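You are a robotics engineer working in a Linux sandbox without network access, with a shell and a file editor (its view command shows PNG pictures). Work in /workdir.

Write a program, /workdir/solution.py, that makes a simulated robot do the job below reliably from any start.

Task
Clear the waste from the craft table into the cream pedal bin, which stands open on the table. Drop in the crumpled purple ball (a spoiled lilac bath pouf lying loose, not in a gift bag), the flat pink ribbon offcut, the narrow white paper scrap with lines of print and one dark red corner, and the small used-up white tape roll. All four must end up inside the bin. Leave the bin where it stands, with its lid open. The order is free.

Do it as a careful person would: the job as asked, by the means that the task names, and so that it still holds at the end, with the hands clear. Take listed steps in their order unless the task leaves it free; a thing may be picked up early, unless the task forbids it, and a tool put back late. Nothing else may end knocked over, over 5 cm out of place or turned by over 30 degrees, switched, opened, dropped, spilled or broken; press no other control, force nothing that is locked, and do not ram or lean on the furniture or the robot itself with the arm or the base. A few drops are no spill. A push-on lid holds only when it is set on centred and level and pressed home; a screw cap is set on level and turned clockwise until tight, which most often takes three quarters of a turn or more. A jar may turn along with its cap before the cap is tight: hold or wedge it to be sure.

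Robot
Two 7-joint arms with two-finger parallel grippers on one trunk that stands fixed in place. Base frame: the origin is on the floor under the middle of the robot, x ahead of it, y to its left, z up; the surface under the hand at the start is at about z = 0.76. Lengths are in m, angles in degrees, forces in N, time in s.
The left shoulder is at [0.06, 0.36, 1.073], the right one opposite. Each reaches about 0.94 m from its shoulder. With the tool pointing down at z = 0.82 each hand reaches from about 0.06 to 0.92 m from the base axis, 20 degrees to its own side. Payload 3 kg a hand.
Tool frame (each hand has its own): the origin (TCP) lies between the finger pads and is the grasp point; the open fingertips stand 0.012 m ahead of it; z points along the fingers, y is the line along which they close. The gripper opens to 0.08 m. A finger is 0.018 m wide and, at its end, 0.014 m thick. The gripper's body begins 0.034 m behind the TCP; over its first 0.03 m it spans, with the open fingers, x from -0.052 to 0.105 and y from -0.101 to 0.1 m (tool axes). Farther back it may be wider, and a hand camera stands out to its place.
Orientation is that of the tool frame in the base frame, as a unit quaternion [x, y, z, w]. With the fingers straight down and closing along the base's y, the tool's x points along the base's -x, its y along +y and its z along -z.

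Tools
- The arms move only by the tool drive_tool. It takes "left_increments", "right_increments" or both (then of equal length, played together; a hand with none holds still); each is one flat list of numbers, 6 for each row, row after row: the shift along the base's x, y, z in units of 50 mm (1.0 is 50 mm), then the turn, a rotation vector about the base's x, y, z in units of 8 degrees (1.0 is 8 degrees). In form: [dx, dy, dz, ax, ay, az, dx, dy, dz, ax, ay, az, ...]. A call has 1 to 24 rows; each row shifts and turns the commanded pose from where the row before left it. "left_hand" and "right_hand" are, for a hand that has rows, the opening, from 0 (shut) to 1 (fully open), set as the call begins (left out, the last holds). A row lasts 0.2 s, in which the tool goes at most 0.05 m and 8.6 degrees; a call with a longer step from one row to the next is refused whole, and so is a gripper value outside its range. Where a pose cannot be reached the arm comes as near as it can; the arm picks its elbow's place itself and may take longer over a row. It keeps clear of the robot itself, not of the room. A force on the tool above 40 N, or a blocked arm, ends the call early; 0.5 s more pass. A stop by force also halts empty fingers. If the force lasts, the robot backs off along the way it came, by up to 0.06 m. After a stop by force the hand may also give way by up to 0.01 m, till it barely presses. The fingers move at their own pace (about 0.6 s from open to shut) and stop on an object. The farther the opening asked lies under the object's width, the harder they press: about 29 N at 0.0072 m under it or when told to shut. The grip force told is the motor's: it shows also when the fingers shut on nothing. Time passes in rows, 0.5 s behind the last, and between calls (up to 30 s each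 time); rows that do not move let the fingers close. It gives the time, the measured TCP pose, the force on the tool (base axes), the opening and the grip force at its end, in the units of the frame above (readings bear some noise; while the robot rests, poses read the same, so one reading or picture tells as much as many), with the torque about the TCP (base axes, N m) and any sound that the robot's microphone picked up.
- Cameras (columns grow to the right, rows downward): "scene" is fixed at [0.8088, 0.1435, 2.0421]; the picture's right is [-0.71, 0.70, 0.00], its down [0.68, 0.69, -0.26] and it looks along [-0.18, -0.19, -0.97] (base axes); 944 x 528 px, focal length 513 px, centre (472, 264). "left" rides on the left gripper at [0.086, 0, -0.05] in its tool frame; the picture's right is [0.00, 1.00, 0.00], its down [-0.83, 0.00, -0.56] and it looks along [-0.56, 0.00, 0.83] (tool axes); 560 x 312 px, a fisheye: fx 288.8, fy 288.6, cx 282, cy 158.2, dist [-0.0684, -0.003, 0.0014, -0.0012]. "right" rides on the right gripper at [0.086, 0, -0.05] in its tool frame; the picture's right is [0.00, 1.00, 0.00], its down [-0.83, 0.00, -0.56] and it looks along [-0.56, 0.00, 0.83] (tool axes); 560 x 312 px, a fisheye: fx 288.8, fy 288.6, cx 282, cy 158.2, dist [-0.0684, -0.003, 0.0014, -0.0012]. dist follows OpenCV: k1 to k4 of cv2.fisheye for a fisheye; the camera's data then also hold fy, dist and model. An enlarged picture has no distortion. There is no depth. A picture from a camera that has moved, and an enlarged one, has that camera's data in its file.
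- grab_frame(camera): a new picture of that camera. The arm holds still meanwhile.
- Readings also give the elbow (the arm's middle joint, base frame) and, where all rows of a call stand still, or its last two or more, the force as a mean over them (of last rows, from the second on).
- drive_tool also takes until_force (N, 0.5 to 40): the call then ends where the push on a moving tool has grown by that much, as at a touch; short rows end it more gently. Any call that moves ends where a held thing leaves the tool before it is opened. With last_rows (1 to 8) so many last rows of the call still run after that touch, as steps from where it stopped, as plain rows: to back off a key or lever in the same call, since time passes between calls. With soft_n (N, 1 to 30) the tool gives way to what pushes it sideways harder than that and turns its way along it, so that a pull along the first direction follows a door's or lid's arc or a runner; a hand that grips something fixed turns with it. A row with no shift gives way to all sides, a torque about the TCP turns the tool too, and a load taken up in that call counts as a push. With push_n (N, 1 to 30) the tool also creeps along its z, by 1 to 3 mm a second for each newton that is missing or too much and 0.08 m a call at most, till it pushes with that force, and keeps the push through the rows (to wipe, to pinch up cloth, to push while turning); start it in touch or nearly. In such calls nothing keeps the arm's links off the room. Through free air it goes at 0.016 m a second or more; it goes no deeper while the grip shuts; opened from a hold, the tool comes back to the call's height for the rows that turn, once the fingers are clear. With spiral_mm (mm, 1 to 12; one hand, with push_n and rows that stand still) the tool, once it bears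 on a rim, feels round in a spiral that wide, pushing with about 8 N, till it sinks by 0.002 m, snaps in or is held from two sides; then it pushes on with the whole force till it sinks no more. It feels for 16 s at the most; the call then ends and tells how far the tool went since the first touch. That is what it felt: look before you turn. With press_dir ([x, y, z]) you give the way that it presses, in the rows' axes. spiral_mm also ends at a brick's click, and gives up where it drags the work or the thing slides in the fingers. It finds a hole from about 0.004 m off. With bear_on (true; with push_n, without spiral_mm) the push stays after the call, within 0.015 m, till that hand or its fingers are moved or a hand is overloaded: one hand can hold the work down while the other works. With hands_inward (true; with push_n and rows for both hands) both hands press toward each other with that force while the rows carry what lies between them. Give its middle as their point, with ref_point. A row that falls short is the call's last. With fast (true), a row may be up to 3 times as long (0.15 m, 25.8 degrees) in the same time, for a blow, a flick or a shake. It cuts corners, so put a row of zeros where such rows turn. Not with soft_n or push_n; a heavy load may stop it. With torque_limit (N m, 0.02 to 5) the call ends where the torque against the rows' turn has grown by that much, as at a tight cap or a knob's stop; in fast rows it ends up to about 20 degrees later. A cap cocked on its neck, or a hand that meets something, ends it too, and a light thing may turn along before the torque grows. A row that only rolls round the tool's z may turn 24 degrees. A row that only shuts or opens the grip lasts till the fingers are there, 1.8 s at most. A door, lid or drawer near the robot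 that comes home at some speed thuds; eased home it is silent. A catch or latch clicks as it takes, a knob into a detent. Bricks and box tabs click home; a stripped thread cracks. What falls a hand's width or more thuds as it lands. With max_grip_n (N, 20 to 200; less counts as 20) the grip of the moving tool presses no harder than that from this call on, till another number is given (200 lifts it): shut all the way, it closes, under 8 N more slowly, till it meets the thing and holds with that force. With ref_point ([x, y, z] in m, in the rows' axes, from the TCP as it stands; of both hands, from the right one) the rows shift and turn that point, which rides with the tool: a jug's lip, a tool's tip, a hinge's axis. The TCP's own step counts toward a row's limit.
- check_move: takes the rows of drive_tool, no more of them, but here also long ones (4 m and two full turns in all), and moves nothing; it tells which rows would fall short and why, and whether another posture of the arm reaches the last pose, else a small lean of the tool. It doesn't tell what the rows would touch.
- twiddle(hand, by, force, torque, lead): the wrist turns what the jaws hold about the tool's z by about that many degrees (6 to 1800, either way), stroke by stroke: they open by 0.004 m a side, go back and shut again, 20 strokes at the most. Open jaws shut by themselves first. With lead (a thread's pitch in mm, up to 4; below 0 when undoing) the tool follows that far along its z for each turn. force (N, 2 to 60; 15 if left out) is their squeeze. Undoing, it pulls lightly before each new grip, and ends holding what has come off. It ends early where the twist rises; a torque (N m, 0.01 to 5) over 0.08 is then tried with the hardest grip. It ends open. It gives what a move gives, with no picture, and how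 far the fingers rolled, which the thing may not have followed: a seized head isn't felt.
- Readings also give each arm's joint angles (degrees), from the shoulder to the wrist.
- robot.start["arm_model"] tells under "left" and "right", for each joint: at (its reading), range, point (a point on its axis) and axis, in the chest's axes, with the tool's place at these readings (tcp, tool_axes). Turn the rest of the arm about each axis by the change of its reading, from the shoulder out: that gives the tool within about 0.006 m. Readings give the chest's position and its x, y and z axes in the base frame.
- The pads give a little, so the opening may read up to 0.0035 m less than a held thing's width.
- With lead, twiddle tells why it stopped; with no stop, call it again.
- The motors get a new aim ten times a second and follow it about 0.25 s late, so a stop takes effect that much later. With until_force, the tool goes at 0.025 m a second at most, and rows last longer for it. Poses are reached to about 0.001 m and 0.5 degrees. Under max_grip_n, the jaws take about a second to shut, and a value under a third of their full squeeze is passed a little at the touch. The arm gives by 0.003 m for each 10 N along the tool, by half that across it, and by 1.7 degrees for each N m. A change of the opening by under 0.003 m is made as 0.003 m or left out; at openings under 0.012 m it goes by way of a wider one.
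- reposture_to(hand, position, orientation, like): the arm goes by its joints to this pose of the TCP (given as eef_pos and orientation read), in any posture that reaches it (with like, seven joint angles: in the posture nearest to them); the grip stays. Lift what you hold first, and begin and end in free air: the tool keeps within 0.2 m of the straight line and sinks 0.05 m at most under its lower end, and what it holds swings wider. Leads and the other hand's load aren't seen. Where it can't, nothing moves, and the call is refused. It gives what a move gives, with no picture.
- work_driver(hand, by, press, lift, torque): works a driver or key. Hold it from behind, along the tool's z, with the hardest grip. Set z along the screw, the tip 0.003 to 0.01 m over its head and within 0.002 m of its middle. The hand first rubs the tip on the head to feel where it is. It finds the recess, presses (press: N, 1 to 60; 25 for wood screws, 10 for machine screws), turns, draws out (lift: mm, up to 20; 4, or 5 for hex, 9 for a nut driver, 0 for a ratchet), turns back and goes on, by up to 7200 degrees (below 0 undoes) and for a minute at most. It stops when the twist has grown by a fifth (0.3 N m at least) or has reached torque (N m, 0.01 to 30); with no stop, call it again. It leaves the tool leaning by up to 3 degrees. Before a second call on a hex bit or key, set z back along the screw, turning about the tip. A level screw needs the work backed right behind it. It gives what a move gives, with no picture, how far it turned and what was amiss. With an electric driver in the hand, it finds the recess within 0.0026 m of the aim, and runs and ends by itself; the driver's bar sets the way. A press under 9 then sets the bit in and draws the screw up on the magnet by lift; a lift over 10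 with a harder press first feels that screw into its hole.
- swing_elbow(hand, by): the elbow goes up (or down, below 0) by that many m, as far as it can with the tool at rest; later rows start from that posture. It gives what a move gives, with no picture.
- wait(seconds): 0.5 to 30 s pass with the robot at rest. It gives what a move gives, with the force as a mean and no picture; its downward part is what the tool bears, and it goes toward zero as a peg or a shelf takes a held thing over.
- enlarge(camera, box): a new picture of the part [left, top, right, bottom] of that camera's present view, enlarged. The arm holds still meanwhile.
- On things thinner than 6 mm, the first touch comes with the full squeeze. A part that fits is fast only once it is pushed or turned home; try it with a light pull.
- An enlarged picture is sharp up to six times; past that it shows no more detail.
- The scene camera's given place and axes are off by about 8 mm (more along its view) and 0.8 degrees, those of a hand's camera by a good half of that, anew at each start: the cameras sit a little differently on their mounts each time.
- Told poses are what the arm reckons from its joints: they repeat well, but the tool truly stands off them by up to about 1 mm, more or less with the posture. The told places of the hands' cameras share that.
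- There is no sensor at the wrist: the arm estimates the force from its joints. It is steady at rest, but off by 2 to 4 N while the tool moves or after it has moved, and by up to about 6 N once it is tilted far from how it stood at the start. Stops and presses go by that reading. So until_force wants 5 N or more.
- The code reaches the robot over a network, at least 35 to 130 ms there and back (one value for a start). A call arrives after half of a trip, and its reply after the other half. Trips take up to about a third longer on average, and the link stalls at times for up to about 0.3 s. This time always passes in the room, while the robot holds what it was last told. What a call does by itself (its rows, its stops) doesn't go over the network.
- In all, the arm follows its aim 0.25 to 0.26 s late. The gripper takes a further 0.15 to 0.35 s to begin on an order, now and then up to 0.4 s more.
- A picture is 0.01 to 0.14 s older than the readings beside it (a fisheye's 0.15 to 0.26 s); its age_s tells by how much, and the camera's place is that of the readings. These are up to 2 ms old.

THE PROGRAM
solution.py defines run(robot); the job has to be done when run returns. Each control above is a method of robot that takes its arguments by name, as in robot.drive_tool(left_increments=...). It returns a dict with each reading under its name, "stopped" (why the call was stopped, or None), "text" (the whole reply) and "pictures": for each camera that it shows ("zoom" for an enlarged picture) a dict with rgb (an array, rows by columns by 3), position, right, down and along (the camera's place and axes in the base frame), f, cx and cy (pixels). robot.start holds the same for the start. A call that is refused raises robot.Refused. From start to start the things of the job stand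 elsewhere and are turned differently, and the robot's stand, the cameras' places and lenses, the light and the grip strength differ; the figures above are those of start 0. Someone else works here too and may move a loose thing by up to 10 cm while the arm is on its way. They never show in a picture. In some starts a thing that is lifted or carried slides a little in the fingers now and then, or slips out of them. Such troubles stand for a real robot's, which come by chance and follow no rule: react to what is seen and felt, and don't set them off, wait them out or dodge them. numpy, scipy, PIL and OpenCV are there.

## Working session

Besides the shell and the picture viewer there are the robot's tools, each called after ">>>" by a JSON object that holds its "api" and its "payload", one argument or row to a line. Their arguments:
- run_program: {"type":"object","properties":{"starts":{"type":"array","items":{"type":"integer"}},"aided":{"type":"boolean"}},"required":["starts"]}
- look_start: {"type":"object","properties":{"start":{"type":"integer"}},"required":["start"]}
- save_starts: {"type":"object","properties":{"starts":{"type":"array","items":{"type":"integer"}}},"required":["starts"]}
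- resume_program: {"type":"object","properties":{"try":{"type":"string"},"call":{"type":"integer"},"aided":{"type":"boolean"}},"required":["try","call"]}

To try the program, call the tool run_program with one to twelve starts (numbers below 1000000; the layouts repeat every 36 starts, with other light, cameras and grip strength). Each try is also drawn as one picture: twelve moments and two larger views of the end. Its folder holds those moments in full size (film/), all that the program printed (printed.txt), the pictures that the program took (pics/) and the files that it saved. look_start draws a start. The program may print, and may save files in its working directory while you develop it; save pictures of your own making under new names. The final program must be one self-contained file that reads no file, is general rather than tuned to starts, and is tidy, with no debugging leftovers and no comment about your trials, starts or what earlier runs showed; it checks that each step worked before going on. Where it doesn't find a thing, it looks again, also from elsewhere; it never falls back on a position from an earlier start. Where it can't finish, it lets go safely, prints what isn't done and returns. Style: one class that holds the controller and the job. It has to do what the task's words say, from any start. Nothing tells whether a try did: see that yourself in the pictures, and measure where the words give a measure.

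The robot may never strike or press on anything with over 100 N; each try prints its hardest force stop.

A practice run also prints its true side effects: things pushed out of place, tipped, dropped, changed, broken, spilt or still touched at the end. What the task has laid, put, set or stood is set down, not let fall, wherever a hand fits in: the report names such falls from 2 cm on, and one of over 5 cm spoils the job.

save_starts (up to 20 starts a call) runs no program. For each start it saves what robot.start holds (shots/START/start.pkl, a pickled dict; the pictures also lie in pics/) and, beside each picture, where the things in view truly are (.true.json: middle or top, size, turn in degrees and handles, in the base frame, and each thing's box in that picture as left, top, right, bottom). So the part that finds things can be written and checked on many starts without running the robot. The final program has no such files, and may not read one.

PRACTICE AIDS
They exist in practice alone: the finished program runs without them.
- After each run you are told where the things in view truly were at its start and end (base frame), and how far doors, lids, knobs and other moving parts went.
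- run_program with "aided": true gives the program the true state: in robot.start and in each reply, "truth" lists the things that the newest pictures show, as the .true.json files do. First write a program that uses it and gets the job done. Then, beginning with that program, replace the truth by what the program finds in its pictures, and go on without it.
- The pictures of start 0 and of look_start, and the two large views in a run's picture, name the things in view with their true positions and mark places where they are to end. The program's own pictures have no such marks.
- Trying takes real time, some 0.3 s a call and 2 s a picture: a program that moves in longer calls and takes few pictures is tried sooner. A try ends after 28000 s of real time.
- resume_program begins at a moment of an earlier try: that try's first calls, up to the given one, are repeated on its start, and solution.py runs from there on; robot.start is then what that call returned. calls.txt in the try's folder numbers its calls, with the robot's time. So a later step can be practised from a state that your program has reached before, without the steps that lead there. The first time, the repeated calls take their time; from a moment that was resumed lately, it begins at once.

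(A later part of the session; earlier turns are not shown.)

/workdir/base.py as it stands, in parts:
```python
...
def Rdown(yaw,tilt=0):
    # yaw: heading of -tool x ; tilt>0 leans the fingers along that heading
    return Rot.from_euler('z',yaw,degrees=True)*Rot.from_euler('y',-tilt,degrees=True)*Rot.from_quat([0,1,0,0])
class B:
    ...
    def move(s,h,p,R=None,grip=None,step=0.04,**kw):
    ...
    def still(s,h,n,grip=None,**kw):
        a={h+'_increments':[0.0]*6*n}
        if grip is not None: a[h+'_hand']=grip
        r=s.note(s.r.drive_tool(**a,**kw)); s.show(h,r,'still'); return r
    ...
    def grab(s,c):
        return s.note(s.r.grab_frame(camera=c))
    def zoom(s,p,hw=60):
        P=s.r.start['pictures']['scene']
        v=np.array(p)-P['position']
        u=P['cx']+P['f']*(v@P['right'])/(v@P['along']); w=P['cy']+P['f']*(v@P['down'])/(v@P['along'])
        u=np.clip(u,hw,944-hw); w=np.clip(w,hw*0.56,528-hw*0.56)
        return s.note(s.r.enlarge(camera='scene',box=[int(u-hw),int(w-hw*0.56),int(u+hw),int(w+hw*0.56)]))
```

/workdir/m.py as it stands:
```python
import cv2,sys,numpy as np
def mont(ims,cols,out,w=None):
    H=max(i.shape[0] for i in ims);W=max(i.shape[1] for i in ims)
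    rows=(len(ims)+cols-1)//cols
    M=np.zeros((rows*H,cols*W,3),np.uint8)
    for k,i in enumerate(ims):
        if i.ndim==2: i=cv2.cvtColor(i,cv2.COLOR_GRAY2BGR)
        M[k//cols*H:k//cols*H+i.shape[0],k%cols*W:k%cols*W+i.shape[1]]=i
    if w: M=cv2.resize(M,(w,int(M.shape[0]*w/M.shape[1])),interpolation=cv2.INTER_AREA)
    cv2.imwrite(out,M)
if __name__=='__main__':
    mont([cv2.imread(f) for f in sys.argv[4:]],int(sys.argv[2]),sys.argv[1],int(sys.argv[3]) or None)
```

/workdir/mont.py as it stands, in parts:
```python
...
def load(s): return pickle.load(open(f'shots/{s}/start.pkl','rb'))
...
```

```bash
cd /workdir; grep -E "^(move|still|heard)" runs/005_start3/printed.txt | head -36 | cut -c1-190; ls runs/005_start3/pics | grep png | tr '\n' ' '; python3 m.py v/a.png 3 0 $(ls runs/005_start3/pics/*_right.png | sed -n '3,6p;13,17p')
```

```text
move t 1.2 [0.5494, -0.3306, 1.3007] F [-0.7, 1.5, 1.2] gap 0.0799 gf 0.0 q [2.5, -10.1, 0.8, 96.1, 0.2, 94.1, 3.3] stop None []
move t 3.8 [0.7319, -0.3465, 1.199] F [-1.3, 0.7, -0.5] gap 0.0562 gf 0.1 q [2.6, 23.0, -1.9, 68.1, 0.6, 89.1, 72.9] stop None []
move t 6.2 [0.7316, -0.3479, 0.8608] F [-1.1, 0.4, 0.3] gap 0.0562 gf 0.0 q [3.0, 36.3, -2.2, 98.5, 1.6, 45.4, 71.9] stop None []
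move t 7.3 [0.7323, -0.3474, 0.7851] F [-1.1, -0.1, 0.0] gap 0.0562 gf 0.0 q [3.1, 44.6, -2.2, 96.7, 2.2, 38.9, 71.7] stop None []
move t 9.2 [0.7325, -0.3473, 0.7747] F [0.3, -0.1, 1.4] gap 0.0562 gf 0.1 q [3.2, 45.8, -2.3, 96.3, 2.2, 38.0, 71.7] stop stopped in row 6 (right hand): the force on the tool changed by as m
still t 10.6 [0.7318, -0.3474, 0.7744] F [-0.8, -0.3, 6.2] gap 0.0562 gf 0.0 q [3.5, 45.7, -2.5, 96.7, 2.1, 37.5, 72.0] stop None []
still t 13.8 [0.7321, -0.3477, 0.7743] F [-1.9, -0.8, 5.5] gap 0.0 gf 24.8 q [3.6, 45.8, -2.6, 96.6, 2.1, 37.5, 72.2] stop None []
move t 15.1 [0.7308, -0.3472, 0.8568] F [0.3, 0.5, 1.1] gap 0.0 gf 24.4 q [3.9, 36.5, -3.1, 98.7, 2.2, 45.0, 72.0] stop None []
move t 17.9 [0.7324, -0.3487, 1.2196] F [0.8, 0.1, -0.7] gap 0.0 gf 24.0 q [4.1, 23.7, -4.5, 64.2, 1.8, 91.8, 72.2] stop None []
move t 21.9 [0.5486, -0.0045, 1.2201] F [-0.2, -0.5, 0.3] gap 0.0 gf 23.9 q [-17.9, 15.4, 63.0, 86.1, -14.0, 86.6, 117.2] stop None []
move t 22.8 [0.5486, -0.0046, 1.2191] F [0.5, -0.4, 0.9] gap 0.0 gf 24.5 q [-18.1, 15.3, 63.0, 86.4, -13.8, 86.3, 117.1] stop None []
still t 24.6 [0.5486, -0.0046, 1.2191] F [0.5, -0.4, 0.9] gap 0.0799 gf 0.2 q [-18.0, 15.3, 63.0, 86.4, -13.8, 86.3, 117.1] stop None []
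move t 25.5 [0.5486, -0.0046, 1.2191] F [0.6, -0.7, 1.0] gap 0.0799 gf 0.0 q [-18.0, 15.3, 63.0, 86.4, -13.8, 86.3, 117.1] stop None []
move t 28.2 [0.7314, -0.3465, 1.2202] F [-0.4, 0.3, -1.8] gap 0.0799 gf 0.1 q [-31.1, 30.9, 49.8, 63.4, -22.9, 94.7, 84.1] stop None []
move t 30.0 [0.7399, -0.2182, 1.1995] F [0.6, 0.1, 0.2] gap 0.0799 gf 0.0 q [-18.6, 38.7, 54.6, 56.9, -31.4, 97.2, 54.9] stop None []
move t 32.4 [0.7398, -0.2157, 0.8607] F [-0.8, 0.7, 0.2] gap 0.0799 gf 0.0 q [-24.2, 51.8, 46.2, 89.5, -42.8, 57.6, 65.2] stop None []
move t 33.5 [0.7399, -0.2173, 0.7847] F [1.9, 0.6, 0.8] gap 0.0799 gf 0.0 q [-21.8, 59.1, 42.2, 87.5, -46.9, 52.4, 66.4] stop None []
move t 35.5 [0.7407, -0.2174, 0.7721] F [-1.0, -1.2, 1.8] gap 0.0799 gf 0.0 q [-21.1, 60.3, 41.2, 86.8, -47.1, 51.4, 66.4] stop stopped in row 7 (right hand): the force on the tool changed b
still t 42.6 [0.7404, -0.2178, 0.772] F [-0.4, 0.0, 2.4] gap 0.0022 gf 9.9 q [-21.0, 60.2, 41.0, 86.9, -46.9, 51.2, 66.3] stop None []
move t 43.9 [0.7402, -0.218, 0.8583] F [-0.3, 0.8, -0.2] gap 0.0022 gf 10.4 q [-24.4, 51.9, 46.0, 89.7, -42.4, 57.1, 64.7] stop None []
move t 46.9 [0.7412, -0.2183, 1.2209] F [-0.5, 1.0, 0.3] gap 0.0022 gf 10.1 q [-11.3, 38.3, 45.0, 49.0, -26.4, 100.9, 101.7] stop None []
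move t 49.3 [0.5693, -0.0244, 1.2201] F [-0.4, -0.6, -0.5] gap 0.0022 gf 10.0 q [-3.0, 12.4, 41.8, 84.0, -8.1, 87.0, 118.6] stop None []
move t 50.2 [0.5688, -0.0238, 1.2161] F [0.4, 0.3, 0.4] gap 0.0022 gf 10.2 q [-3.1, 12.3, 41.8, 84.8, -8.0, 86.3, 118.6] stop None []
still t 52.1 [0.5687, -0.0239, 1.2161] F [0.3, 0.4, 0.6] gap 0.0799 gf 0.0 q [-3.1, 12.3, 41.8, 84.8, -8.0, 86.3, 118.6] stop None []
move t 53.1 [0.5687, -0.0239, 1.2161] F [0.2, 0.0, 0.5] gap 0.0799 gf 0.1 q [-3.1, 12.3, 41.8, 84.8, -8.0, 86.3, 118.6] stop None []
move t 55.2 [0.7395, -0.2168, 1.2211] F [0.3, 0.0, 0.0] gap 0.0799 gf 0.0 q [-4.9, 34.7, 30.7, 50.2, -16.9, 98.9, 98.3] stop None []
move t 57.1 [0.5528, -0.3221, 1.1997] F [0.2, 1.5, 1.1] gap 0.0799 gf 0.1 q [-27.8, -14.4, 28.6, 113.5, 6.8, 78.9, 89.1] stop None []
move t 59.5 [0.552, -0.3198, 0.8605] F [0.7, 1.1, -1.0] gap 0.0799 gf 0.1 q [-23.3, 13.9, 26.6, 138.7, -13.3, 29.2, 104.5] stop None []
move t 60.7 [0.5523, -0.3217, 0.8096] F [-0.5, 1.1, 0.7] gap 0.0799 gf 0.0 q [-21.3, 22.0, 22.8, 137.4, -22.0, 23.4, 110.6] stop None []
move t 63.8 [0.5519, -0.3211, 0.7753] F [-0.2, 0.7, 2.1] gap 0.0799 gf 0.1 q [-7.9, 26.0, 10.2, 136.6, -15.1, 18.1, 106.0] stop None []
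still t 65.6 [0.5519, -0.3211, 0.7753] F [0.0, 1.1, 2.2] gap 0.0673 gf 31.1 q [-7.9, 26.0, 10.2, 136.7, -15.2, 18.1, 106.0] stop None []
move t 66.9 [0.5519, -0.3214, 0.8592] F [0.4, 0.5, -0.6] gap 0.0662 gf 29.2 q [-11.4, 12.9, 15.2, 138.9, -7.5, 28.6, 100.3] stop None []
move t 69.7 [0.552, -0.3207, 1.221] F [-0.5, -1.7, -0.3] gap 0.0662 gf 28.7 q [-11.2, -12.4, 14.1, 109.9, 2.8, 82.5, 82.1] stop None []
move t 72.2 [0.5444, -0.0195, 1.2191] F [0.1, -0.6, -0.1] gap 0.0662 gf 28.7 q [4.8, 7.0, 32.8, 89.1, -3.9, 85.2, 117.6] stop None []
move t 73.2 [0.5443, -0.0199, 1.2174] F [0.1, 0.3, 0.2] gap 0.0662 gf 28.4 q [4.7, 6.9, 32.7, 89.6, -3.9, 84.9, 117.5] stop None []
still t 74.5 [0.5443, -0.02, 1.2174] F [0.0, 0.4, 0.4] gap 0.0799 gf 0.1 q [4.7, 6.9, 32.7, 89.6, -3.9, 84.9, 117.5] stop None []
000_left.png 000_right.png 000_scene.png 005_right.png 007_right.png 009_right.png 013_right.png 015_right.png 016_zoom.png 018_right.png 021_right.png 023_right.png 025_right.png 027_right.png 032_right.png 035_right.png 037_right.png 040_right.png 042_right.png 043_zoom.png 045_right.png 048_right.png 050_right.png 052_right.png 054_right.png 059_right.png 062_right.png 064_right.png 066_right.png 069_right.png 070_zoom.png 072_right.png 075_right.png 077_right.png 079_right.png 081_right.png 084_zoom.png 
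```

View /workdir/v/a.png

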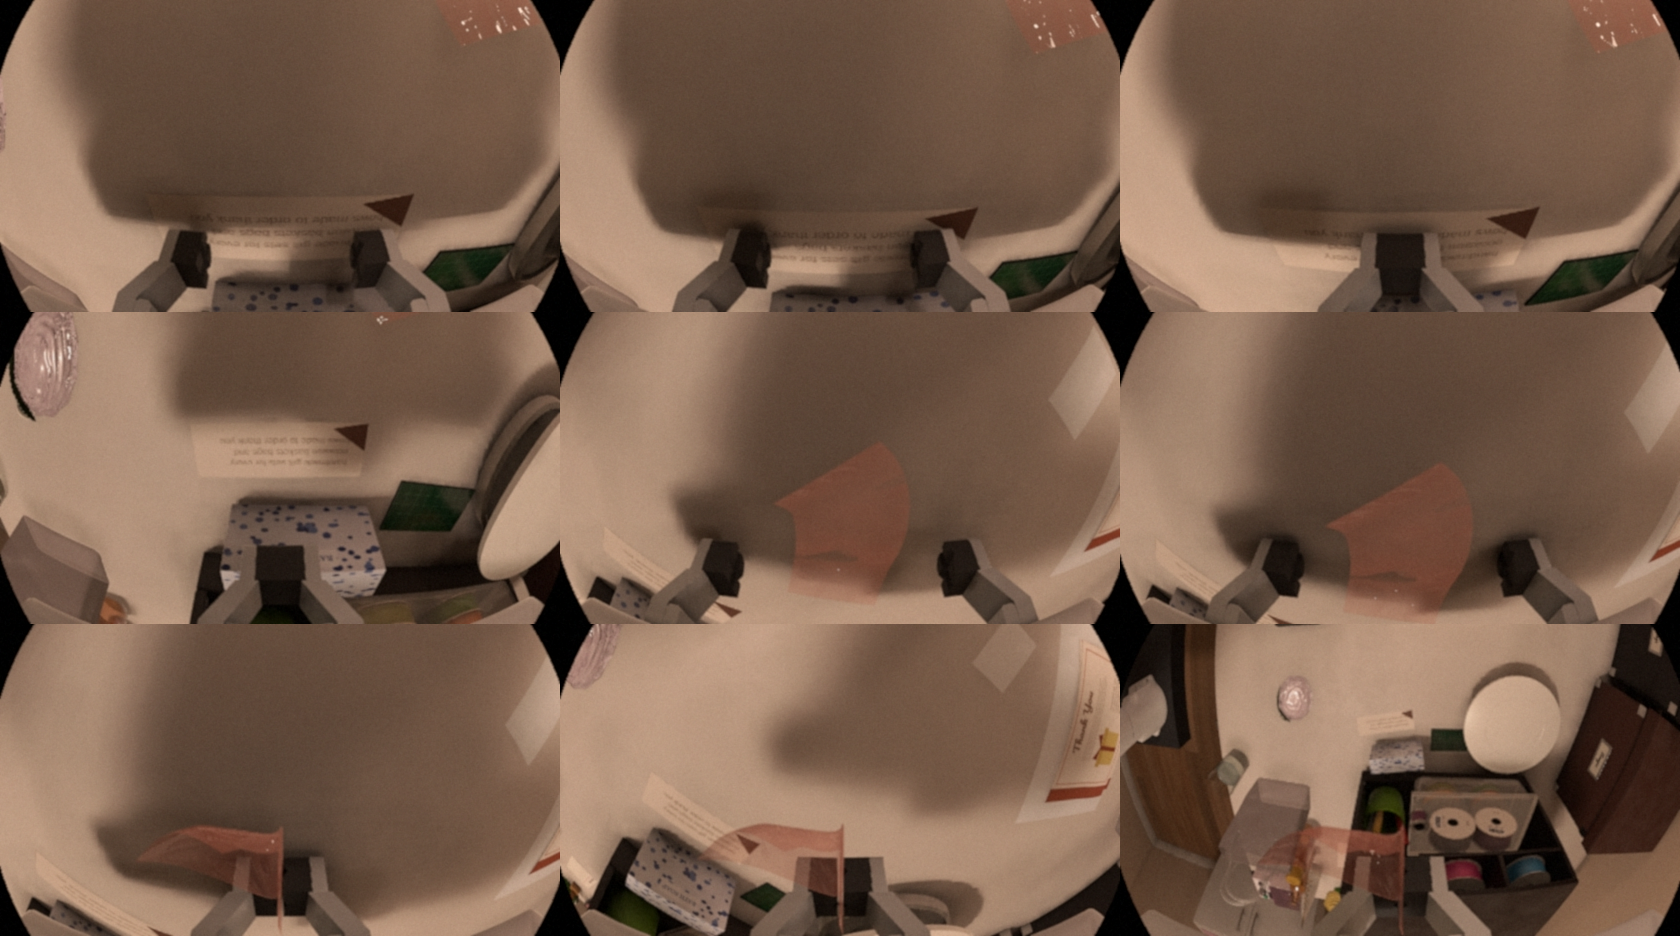

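```bash
cd /workdir; cat base.py > solution.py; cat >> solution.py <<'E'
def run(robot):
    b=B(robot)
    h='right'
    T=dict(b.truth)
    bc=np.array(T['pedal bin']['centre'])
    b.move(h,[0.55,-0.33,1.3])
    c=np.array(T['paper scrap']['centre'])+np.array([-0.309,0.951,0])*0.006
    b.move(h,[c[0],c[1],1.2],Rdown(-72,12),grip=0.7)
    b.move(h,[c[0],c[1],0.86]); 
    b.move(h,[c[0],c[1],0.785]); 
    b.move(h,[c[0],c[1],0.76],until_force=5,step=0.003); b.grab(h)
    r=b.still(h,3,push_n=5); 
    r=b.still(h,8,grip=0.0,push_n=5);print(r['text'][-300:]); b.grab(h)
    b.move(h,[c[0],c[1],0.80]); b.grab(h)
    b.move(h,[c[0],c[1],0.9]); b.grab(h); b.zoom(c,60)
    b.move(h,[c[0],c[1],1.22]); b.grab(h)
    b.move(h,[c[0],c[1],1.22],Rdown(0)); b.grab(h)
    b.move(h,[bc[0],bc[1],1.22]); b.grab(h)
    b.move(h,[bc[0],bc[1],1.1]); b.grab(h)
    r=b.still(h,1,grip=1.0); print(r['text'][-100:]); b.grab(h)
    b.move(h,[bc[0],bc[1],1.22]); b.grab(h)
    b.move(h,[c[0],c[1],1.22])
    b.zoom([bc[0],bc[1],0.9],100)
E
```

```text
(no output)
```

>>> {"api": "run_program", "payload": {
  "starts": [3],
  "aided": true
}}

```text
start 3: the program ran to its end; ended at 33 s after 28 calls; force stops 0; side effects: none; picture: runs/006_start3/film.png
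truly, at the start (base frame, m): packed bath pouf middle [0.552, -0.321, 0.772], turned 0.0 degrees; pedal bin middle [0.544, 0.004, 0.933], turned 4.0 degrees; paper scrap middle [0.733, -0.352, 0.761], its own corners [[0.779, -0.316, 0.76], [0.674, -0.35, 0.76], [0.686, -0.388, 0.76], [0.791, -0.354, 0.76]], 100% lying open; ribbon offcut middle [0.74, -0.217, 0.762]; tape roll middle [0.691, 0.224, 0.769], turned -145.0 degrees; pedal bin lid middle [0.534, 0.152, 1.234], turned to 94.0 degrees (shut 0.0, open 94.0); empty gift bag back handle middle [0.515, -0.548, 1.007], turned -88.0 degrees; empty gift bag front handle middle [0.515, -0.581, 1.001], turned -90.0 degrees
truly, at the end (base frame, m): packed bath pouf middle [0.552, -0.321, 0.772], turned 0.0 degrees; pedal bin middle [0.544, 0.004, 0.933], turned 4.0 degrees; paper scrap middle [0.619, 0.017, 0.804], its own corners [[0.613, 0.053, 0.824], [0.595, -0.012, 0.824], [0.593, -0.009, 0.784], [0.613, 0.053, 0.784]], 24% lying open; ribbon offcut middle [0.74, -0.217, 0.762]; tape roll middle [0.691, 0.224, 0.769], turned -145.0 degrees; pedal bin lid middle [0.534, 0.152, 1.234], turned to 94.0 degrees (shut 0.0, open 94.0); ribbon spool middle [0.882, -0.491, 1.014], turned -90.0 degrees; paint pen cap middle [0.744, -0.47, 0.921], turned -90.0 degrees; paint pen cap middle [0.793, -0.49, 0.921], turned -89.0 degrees; ribbon spool middle [0.873, -0.462, 0.92], turned -176.0 degrees; paint pen cap middle [0.773, -0.539, 0.921], turned -90.0 degrees; ribbon spool middle [0.818, -0.47, 0.895], turned -90.0 degrees; empty gift bag back handle middle [0.515, -0.548, 1.007], turned -88.0 degrees; ribbon spool middle [1.004, -0.474, 1.014], turned 50.0 degrees; empty gift bag front handle middle [0.515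, -0.581, 1.001], turned -90.0 degrees; ribbon spool middle [0.952, -0.45, 0.92], turned 9.0 degrees
truly, parts that move: pedal bin lid turns from 0 (shut) to 94 (open) degrees: 94 at the start, 94 to 94 on the way, 94 at the end; pedal turns from 0 (shut) to 6 (open) degrees: -0 at the start, -0 to -0 on the way, -0 at the end
562 gf 0.2 q [4.5, 19.6, 0.2, 74.4, -11.8, 83.6, 78.1] stop None []
move t 6.3 [0.7317, -0.3458, 0.8602] F [0.4, 0.0, 0.1] gap 0.0562 gf 0.1 q [5.4, 35.4, -2.5, 101.0, -15.4, 41.8, 86.8] stop None []
move t 7.4 [0.7314, -0.3464, 0.7854] F [-0.3, -0.3, 0.1] gap 0.0562 gf 0.0 q [4.8, 43.8, -2.4, 99.1, -17.4, 35.4, 89.3] stop None []
move t 9.0 [0.7314, -0.3464, 0.7749] F [-0.1, 0.1, 0.5] gap 0.0562 gf 0.0 q [5.0, 45.0, -2.6, 98.8, -17.4, 34.6, 89.5] stop stopped in row 5 (right hand): the force on the tool changed by as much as was asked; the commanded pose now lies on the row's line, as far along as the tool got []
still t 10.3 [0.7317, -0.3464, 0.7748] F [-0.5, 1.8, 4.6] gap 0.0562 gf 0.0 q [5.0, 45.0, -2.6, 98.8, -17.4, 34.4, 89.4] stop None []
still t 14.3 [0.7324, -0.3467, 0.7748] F [-0.7, 0.1, 4.9] gap 0.0018 gf 18.5 q [4.9, 45.1, -2.6, 98.6, -17.3, 34.4, 89.3] stop None []
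_grasp_force: 18.5
right_joint angles: [4.9, 45.1, -2.6, 98.6, -17.3, 34.4, 89.3]
right_elbow: [0.341, -0.34, 1.237]
right joints allow a turn about the tool's z of: [70.0, -320.0]
chest position: [-0.0001, 0.0003, 1.0729]
chest axes: [[1.0, 0.0, 0.0001], [0.0, 1.0, -0.0001], [-0.0001, 0.0001, 1.0]]
move t 15.3 [0.73, -0.3469, 0.7965] F [0.5, -0.3, -1.4] gap 0.0018 gf 18.7 q [5.0, 42.2, -2.6, 100.1, -16.9, 36.0, 88.7] stop None []
move t 16.6 [0.7307, -0.3459, 0.9003] F [-1.0, 0.3, 0.7] gap 0.0018 gf 18.6 q [5.1, 31.3, -2.0, 101.2, -14.8, 45.6, 85.6] stop None []
move t 19.1 [0.7314, -0.346, 1.2202] F [0.6, 1.2, 0.2] gap 0.0018 gf 19.2 q [6.2, 20.6, -2.0, 69.9, -10.9, 86.8, 76.7] stop None []
move t 21.8 [0.7324, -0.3454, 1.2198] F [-0.5, 0.6, 0.0] gap 0.0018 gf 18.2 q [-3.5, 23.6, 6.7, 64.4, -2.7, 91.6, 2.4] stop None []
move t 25.6 [0.5438, 0.0031, 1.2197] F [0.4, -1.5, -0.2] gap 0.0018 gf 18.3 q [-18.9, 17.5, 66.6, 85.4, -16.4, 87.6, 47.4] stop None []
move t 27.1 [0.5439, 0.004, 1.1004] F [-0.6, 1.0, 1.1] gap 0.0018 gf 18.5 q [-23.3, 20.4, 68.3, 102.2, -20.3, 71.1, 50.5] stop None []
still t 28.8 [0.5438, 0.004, 1.1005] F [-0.7, 0.6, 1.3] gap 0.0799 gf 0.1 q [-23.3, 20.4, 68.3, 102.2, -20.3, 71.1, 50.5] stop None []
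est position: [-0.0, 0.0002, 1.0729]
chest axes: [[1.0, 0.0, 0.0], [0.0, 1.0, 0.0], [0.0, 0.0, 1.0]]
move t 30.3 [0.5443, 0.0036, 1.2205] F [0.4, 0.6, 0.4] gap 0.0799 gf 0.0 q [-21.9, 20.4, 71.8, 85.1, -19.6, 88.3, 49.4] stop None []
move t 33.0 [0.7316, -0.3461, 1.2197] F [0.3, -0.4, 0.4] gap 0.0799 gf 0.1 q [-34.8, 34.1, 58.0, 62.7, -28.5, 96.5, 14.4] stop None []
```

```bash
cd /workdir; python3 m.py v/a.png 3 0 $(ls runs/006_start3/pics/*_right.png | sed -n '2,5p;7,11p'); python3 m.py v/b.png 2 1400 $(ls runs/006_start3/pics/*zoom.png | tail -1) runs/005_start3/pics/084_zoom.png
```

```text
(no output)
```

View /workdir/v/a.png

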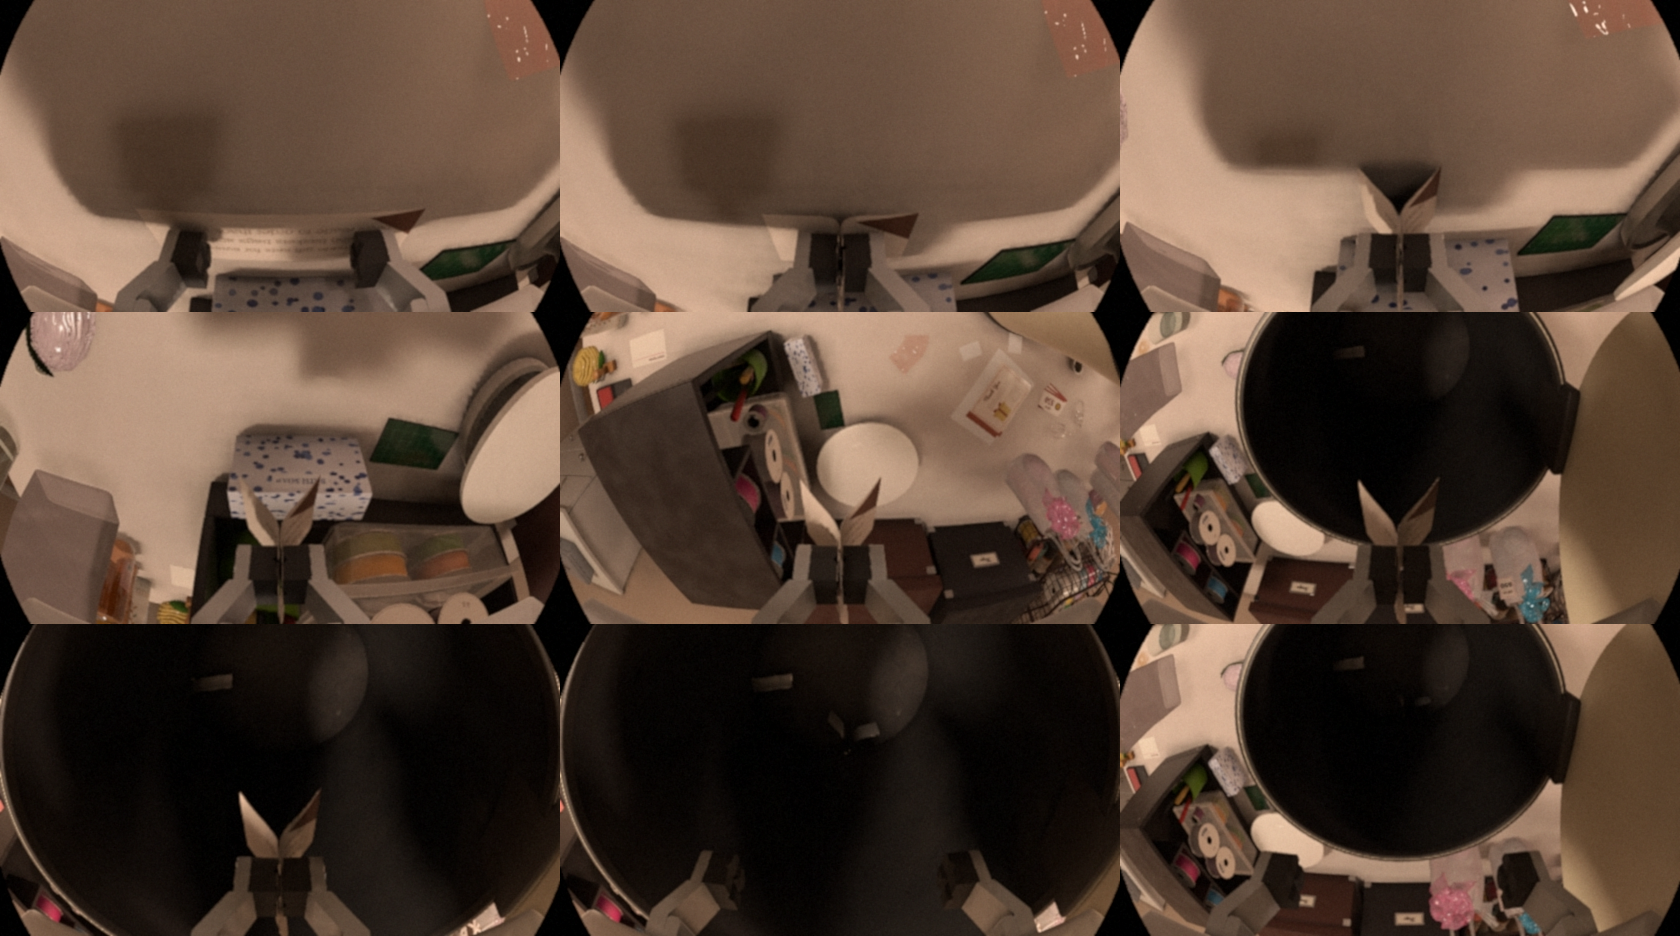

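View /workdir/v/b.png

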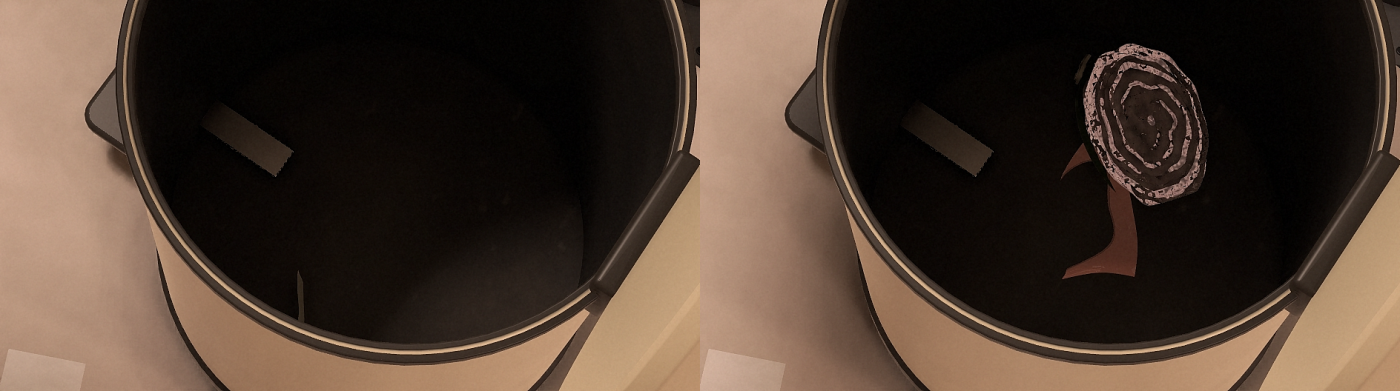

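```bash
cd /workdir; cat > kin0.py <<'E'
import numpy as np, pickle, cv2
from scipy.spatial.transform import Rotation as Rot
A=[0,0,0,0.0825,-0.0825,0,0.088]; D=[0,0,0.316,0,0.384,0,0]; AL=np.radians([0,-90,90,90,-90,90,90])
def frames(h,j):
    s=1 if h=='right' else -1
    j=np.atleast_2d(j)
    q=np.radians(j*np.array([s,1,s,-1,s,-1,s])+np.array([0,0,0,0,0,180,0]))
    n=len(q); R=np.tile(np.eye(3),(n,1,1)); p=np.tile([0.06,-0.36*s,1.073],(n,1))
    Rs=[];ps=[]
    for i in range(7):
        ca,sa=np.cos(AL[i]),np.sin(AL[i])
        p=p+R@np.array([A[i],-sa*D[i],ca*D[i]])
        R=R@np.array([[1,0,0],[0,ca,-sa],[0,sa,ca]])
        c,sn=np.cos(q[:,i,None]),np.sin(q[:,i,None])
        R=np.stack([R[:,:,0]*c+R[:,:,1]*sn,R[:,:,1]*c-R[:,:,0]*sn,R[:,:,2]],2)
        Rs.append(R);ps.append(p)
    Rs.append(R*np.array([-1,-1,1])); ps.append(p+0.207*R[:,:,2])
    return np.stack(Rs,1),np.stack(ps,1)
S=[(0,0,-0.08,0,.06),(0,0,-0.03,0,.06),(0,0,0,-0.12,.065),(0,0,0,-0.17,.065),
(1,0,0,0.03,.06),(1,0,0,0.08,.06),(1,0,-0.07,0.03,.06),(1,0,-0.12,0,.06),(1,0,-0.17,0,.06),
(2,0,0,-0.1,.06),(2,0.02,0.02,-0.055,.06),(2,0.08,0.06,0,.055),(2,0.08,0.02,0,.055),
(3,0,0,0.02,.055),(3,0,0,0.06,.055),(3,-0.045,0.04,0.03,.058),(3,-0.08,0.095,0,.06),(3,-0.08,0.06,0,.055),
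(4,0,0,-0.22,.06),(4,0,0.04,-0.18,.05),(4,0,0.07,-0.14,.038),(4,0,0.085,-0.10,.036),(4,0,0.09,-0.06,.04),(4,0,0.055,0,.055),(4,0,0.08,0,.052),
(5,0,0,0.01,.055),(5,0.045,0.02,0,.052),(5,0.088,0.035,0,.048),(5,0.088,-0.01,0,.048),
(7,0,0,-0.14,.048)]
if __name__=='__main__':
    ims=[]
    for s in [1,6,7,4]:
        d=pickle.load(open(f'shots/{s}/start.pkl','rb')); c=d['pictures']['scene']; im=c['rgb'][...,::-1].copy()
        for h in ['left','right']:
            R,p=frames(h,d[h+'_joint angles'])
            print(h,p[0,7]-d[h+'_eef_pos'],p[0,3]-d[h+'_elbow'],(Rot.from_matrix(R[0,7])*Rot.from_quat(d[h+'_orientation']).inv()).as_rotvec(degrees=True))
            for k,x,y,z,r in S:
                v=p[0,k]+R[0,k]@[x,y,z]-c['position']; w=v@c['along']
                cv2.circle(im,(int(c['cx']+c['f']*(v@c['right'])/w),int(c['cy']+c['f']*(v@c['down'])/w)),int(r*c['f']/w),(0,255,0) if k!=4 else (0,0,255),1)
        ims.append(im)
    from m import mont; mont(ims,2,'v/a.png',1700)
E
python3 kin0.py
```

```text
left [-1.32798984e-04 -7.59717261e-05  1.08465265e-04] [ 3.06714145e-04  1.61957562e-04 -1.97536070e-05] [-0.00464856  0.05370341  0.0146105 ]
right [-1.02921485e-05  8.62866629e-05  1.16074156e-04] [-0.00071753 -0.0005067  -0.00033102] [-0.02168975 -0.02079728  0.08519253]
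left [ 0.00014376  0.00044778 -0.00013194] [-0.00074708  0.00039918  0.00034699] [ 0.02831864 -0.02232257  0.0865432 ]
right [ 1.80283092e-04  1.34648010e-04 -9.15242975e-05] [ 0.00020114  0.00025903 -0.00043899] [0.11121407 0.00039806 0.02186224]
left [6.67545100e-05 6.11193718e-05 4.85322664e-04] [-5.99662580e-04 -4.89574244e-04 -6.68314142e-06] [-0.04909674 -0.11880836 -0.06040121]
right [ 7.86727660e-05  8.39140365e-04 -3.78197109e-04] [ 3.04846902e-05 -1.70641290e-04 -1.72607794e-05] [-0.01344371  0.11554007  0.0660094 ]
left [ 0.00064436  0.00021136 -0.00066445] [-0.00022349  0.00012932  0.00027608] [0.07825943 0.02257695 0.00967527]
right [4.86992765e-04 1.75035018e-04 4.59396189e-06] [-2.09186233e-04  5.42144276e-04  6.08064703e-05] [-0.05062088  0.05190785 -0.06897861]
```

View /workdir/v/a.png

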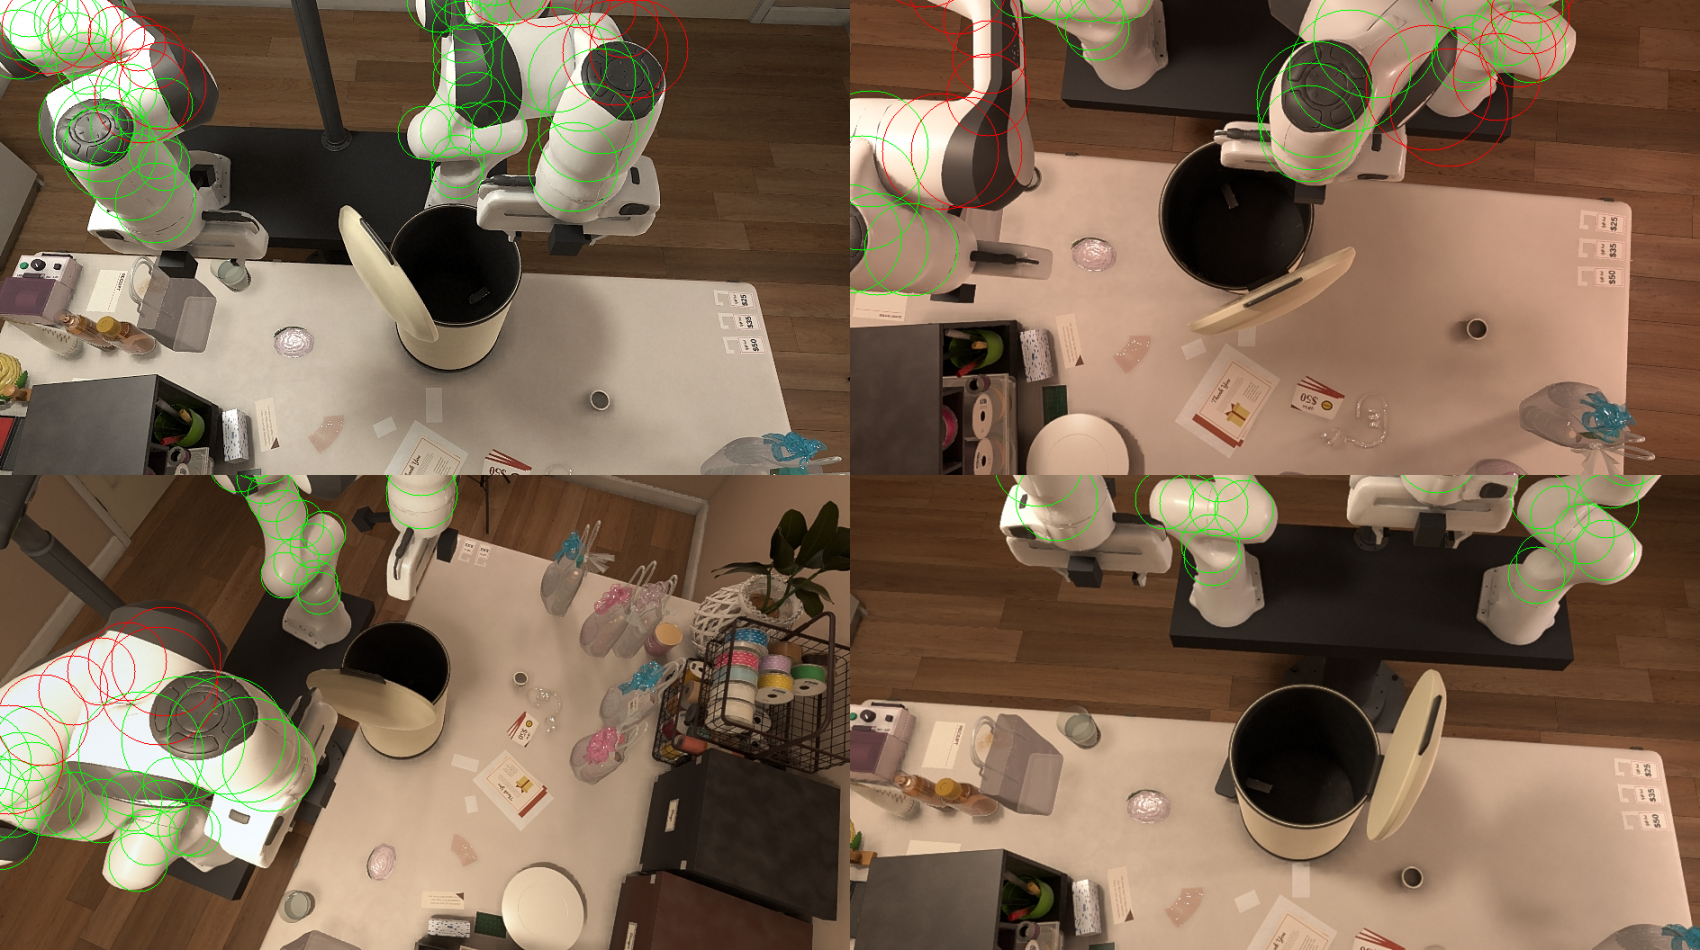

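```bash
cd /workdir; cat > core0.py <<'E'
import numpy as np, cv2
from scipy.spatial.transform import Rotation
LINK_A=[0,0,0,0.0825,-0.0825,0,0.088]; LINK_D=[0,0,0.316,0,0.384,0,0]; LINK_TWIST=np.radians([0,-90,90,90,-90,90,90])
SHOULDER=np.array([0.06,-0.36,1.073])
SIGN=np.array([1,1,1,-1,1,-1,1]); ZERO=np.array([0,0,0,0,0,180,0])
MIRROR={'right':np.array([1.,1,1]),'left':np.array([1.,-1,1])}
def link_frames(joints):
    q=np.radians(np.atleast_2d(joints)*SIGN+ZERO); n=len(q)
    axes=np.empty((n,8,3,3)); origins=np.empty((n,8,3))
    x,y,z=(np.tile(e,(n,1)) for e in np.eye(3)); p=np.tile(SHOULDER,(n,1))
    for i in range(7):
        ca,sa=np.cos(LINK_TWIST[i]),np.sin(LINK_TWIST[i])
        y,z=ca*y+sa*z,ca*z-sa*y
        p=p+LINK_A[i]*x+LINK_D[i]*z
        c,s=np.cos(q[:,i,None]),np.sin(q[:,i,None])
        x,y=c*x+s*y,c*y-s*x
        axes[:,i]=np.stack([x,y,z],2); origins[:,i]=p
    axes[:,7]=np.stack([-x,-y,z],2); origins[:,7]=p+0.207*z
    return axes,origins
def tool_pose(h,j):
    a,o=link_frames(j); m=MIRROR[h]
    return o[:,7]*m, a[:,7]*m[:,None]*m
E
cat > t.py <<'E'
from core0 import *
np.set_printoptions(precision=3,suppress=True)
for j in [[-80,-30,0,80,0,130,0],[-55,0,0,52,0,148,-55],[-10,3,0,48,0,149,-10],[35,0,0,52,0,148,35],[-55,0,0,58,0,130,-55],[-55,5,0,50,0,135,-55],[-10,5,0,50,0,125,-10],[-10,5,0,50,0,110,-10],[-10,-5,0,58,0,107,-10]]:
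    p,R=tool_pose('right',j); print(j,p[0],'z',R[0,:,2],'cam',p[0]+R[0]@[0.086,0,-0.05],R[0]@[-.56,0,.83])
E
python3 t.py
```

```text
[-80, -30, 0, 80, 0, 130, 0] [ 0.102 -0.599  1.491] z [-0.  0. -1.] cam [ 0.087 -0.514  1.541] [ 0.097 -0.551 -0.83 ]
[-55, 0, 0, 52, 0, 148, -55] [ 0.259 -0.644  1.466] z [-0.196  0.28  -0.94 ] cam [ 0.184 -0.66   1.53 ] [ 0.386  0.248 -0.89 ]
[-10, 3, 0, 48, 0, 149, -10] [ 0.412 -0.422  1.465] z [-0.337  0.059 -0.94 ] cam [ 0.348 -0.426  1.541] [ 0.248  0.055 -0.969]
[35, 0, 0, 52, 0, 148, 35] [ 0.344 -0.161  1.466] z [-0.28  -0.196 -0.94 ] cam [ 0.275 -0.149  1.537] [ 0.305 -0.179 -0.937]
[-55, 0, 0, 58, 0, 130, -55] [ 0.302 -0.706  1.445] z [-0.08   0.114 -0.99 ] cam [ 0.221 -0.712  1.502] [ 0.492  0.097 -0.867]
[-55, 5, 0, 50, 0, 135, -55] [ 0.305 -0.71   1.449] z [-0.1    0.142 -0.985] cam [ 0.225 -0.718  1.507] [ 0.475  0.122 -0.873]
[-10, 5, 0, 50, 0, 125, -10] [ 0.518 -0.441  1.461] z [-0. -0. -1.] cam [ 0.432 -0.441  1.511] [ 0.56 -0.   -0.83]
[-10, 5, 0, 50, 0, 110, -10] [ 0.568 -0.45   1.491] z [ 0.255 -0.045 -0.966] cam [ 0.472 -0.448  1.518] [ 0.753 -0.034 -0.659]
[-10, -5, 0, 58, 0, 107, -10] [ 0.518 -0.441  1.528] z [ 0.337 -0.059 -0.94 ] cam [ 0.42  -0.439  1.546] [ 0.807 -0.044 -0.591]
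```

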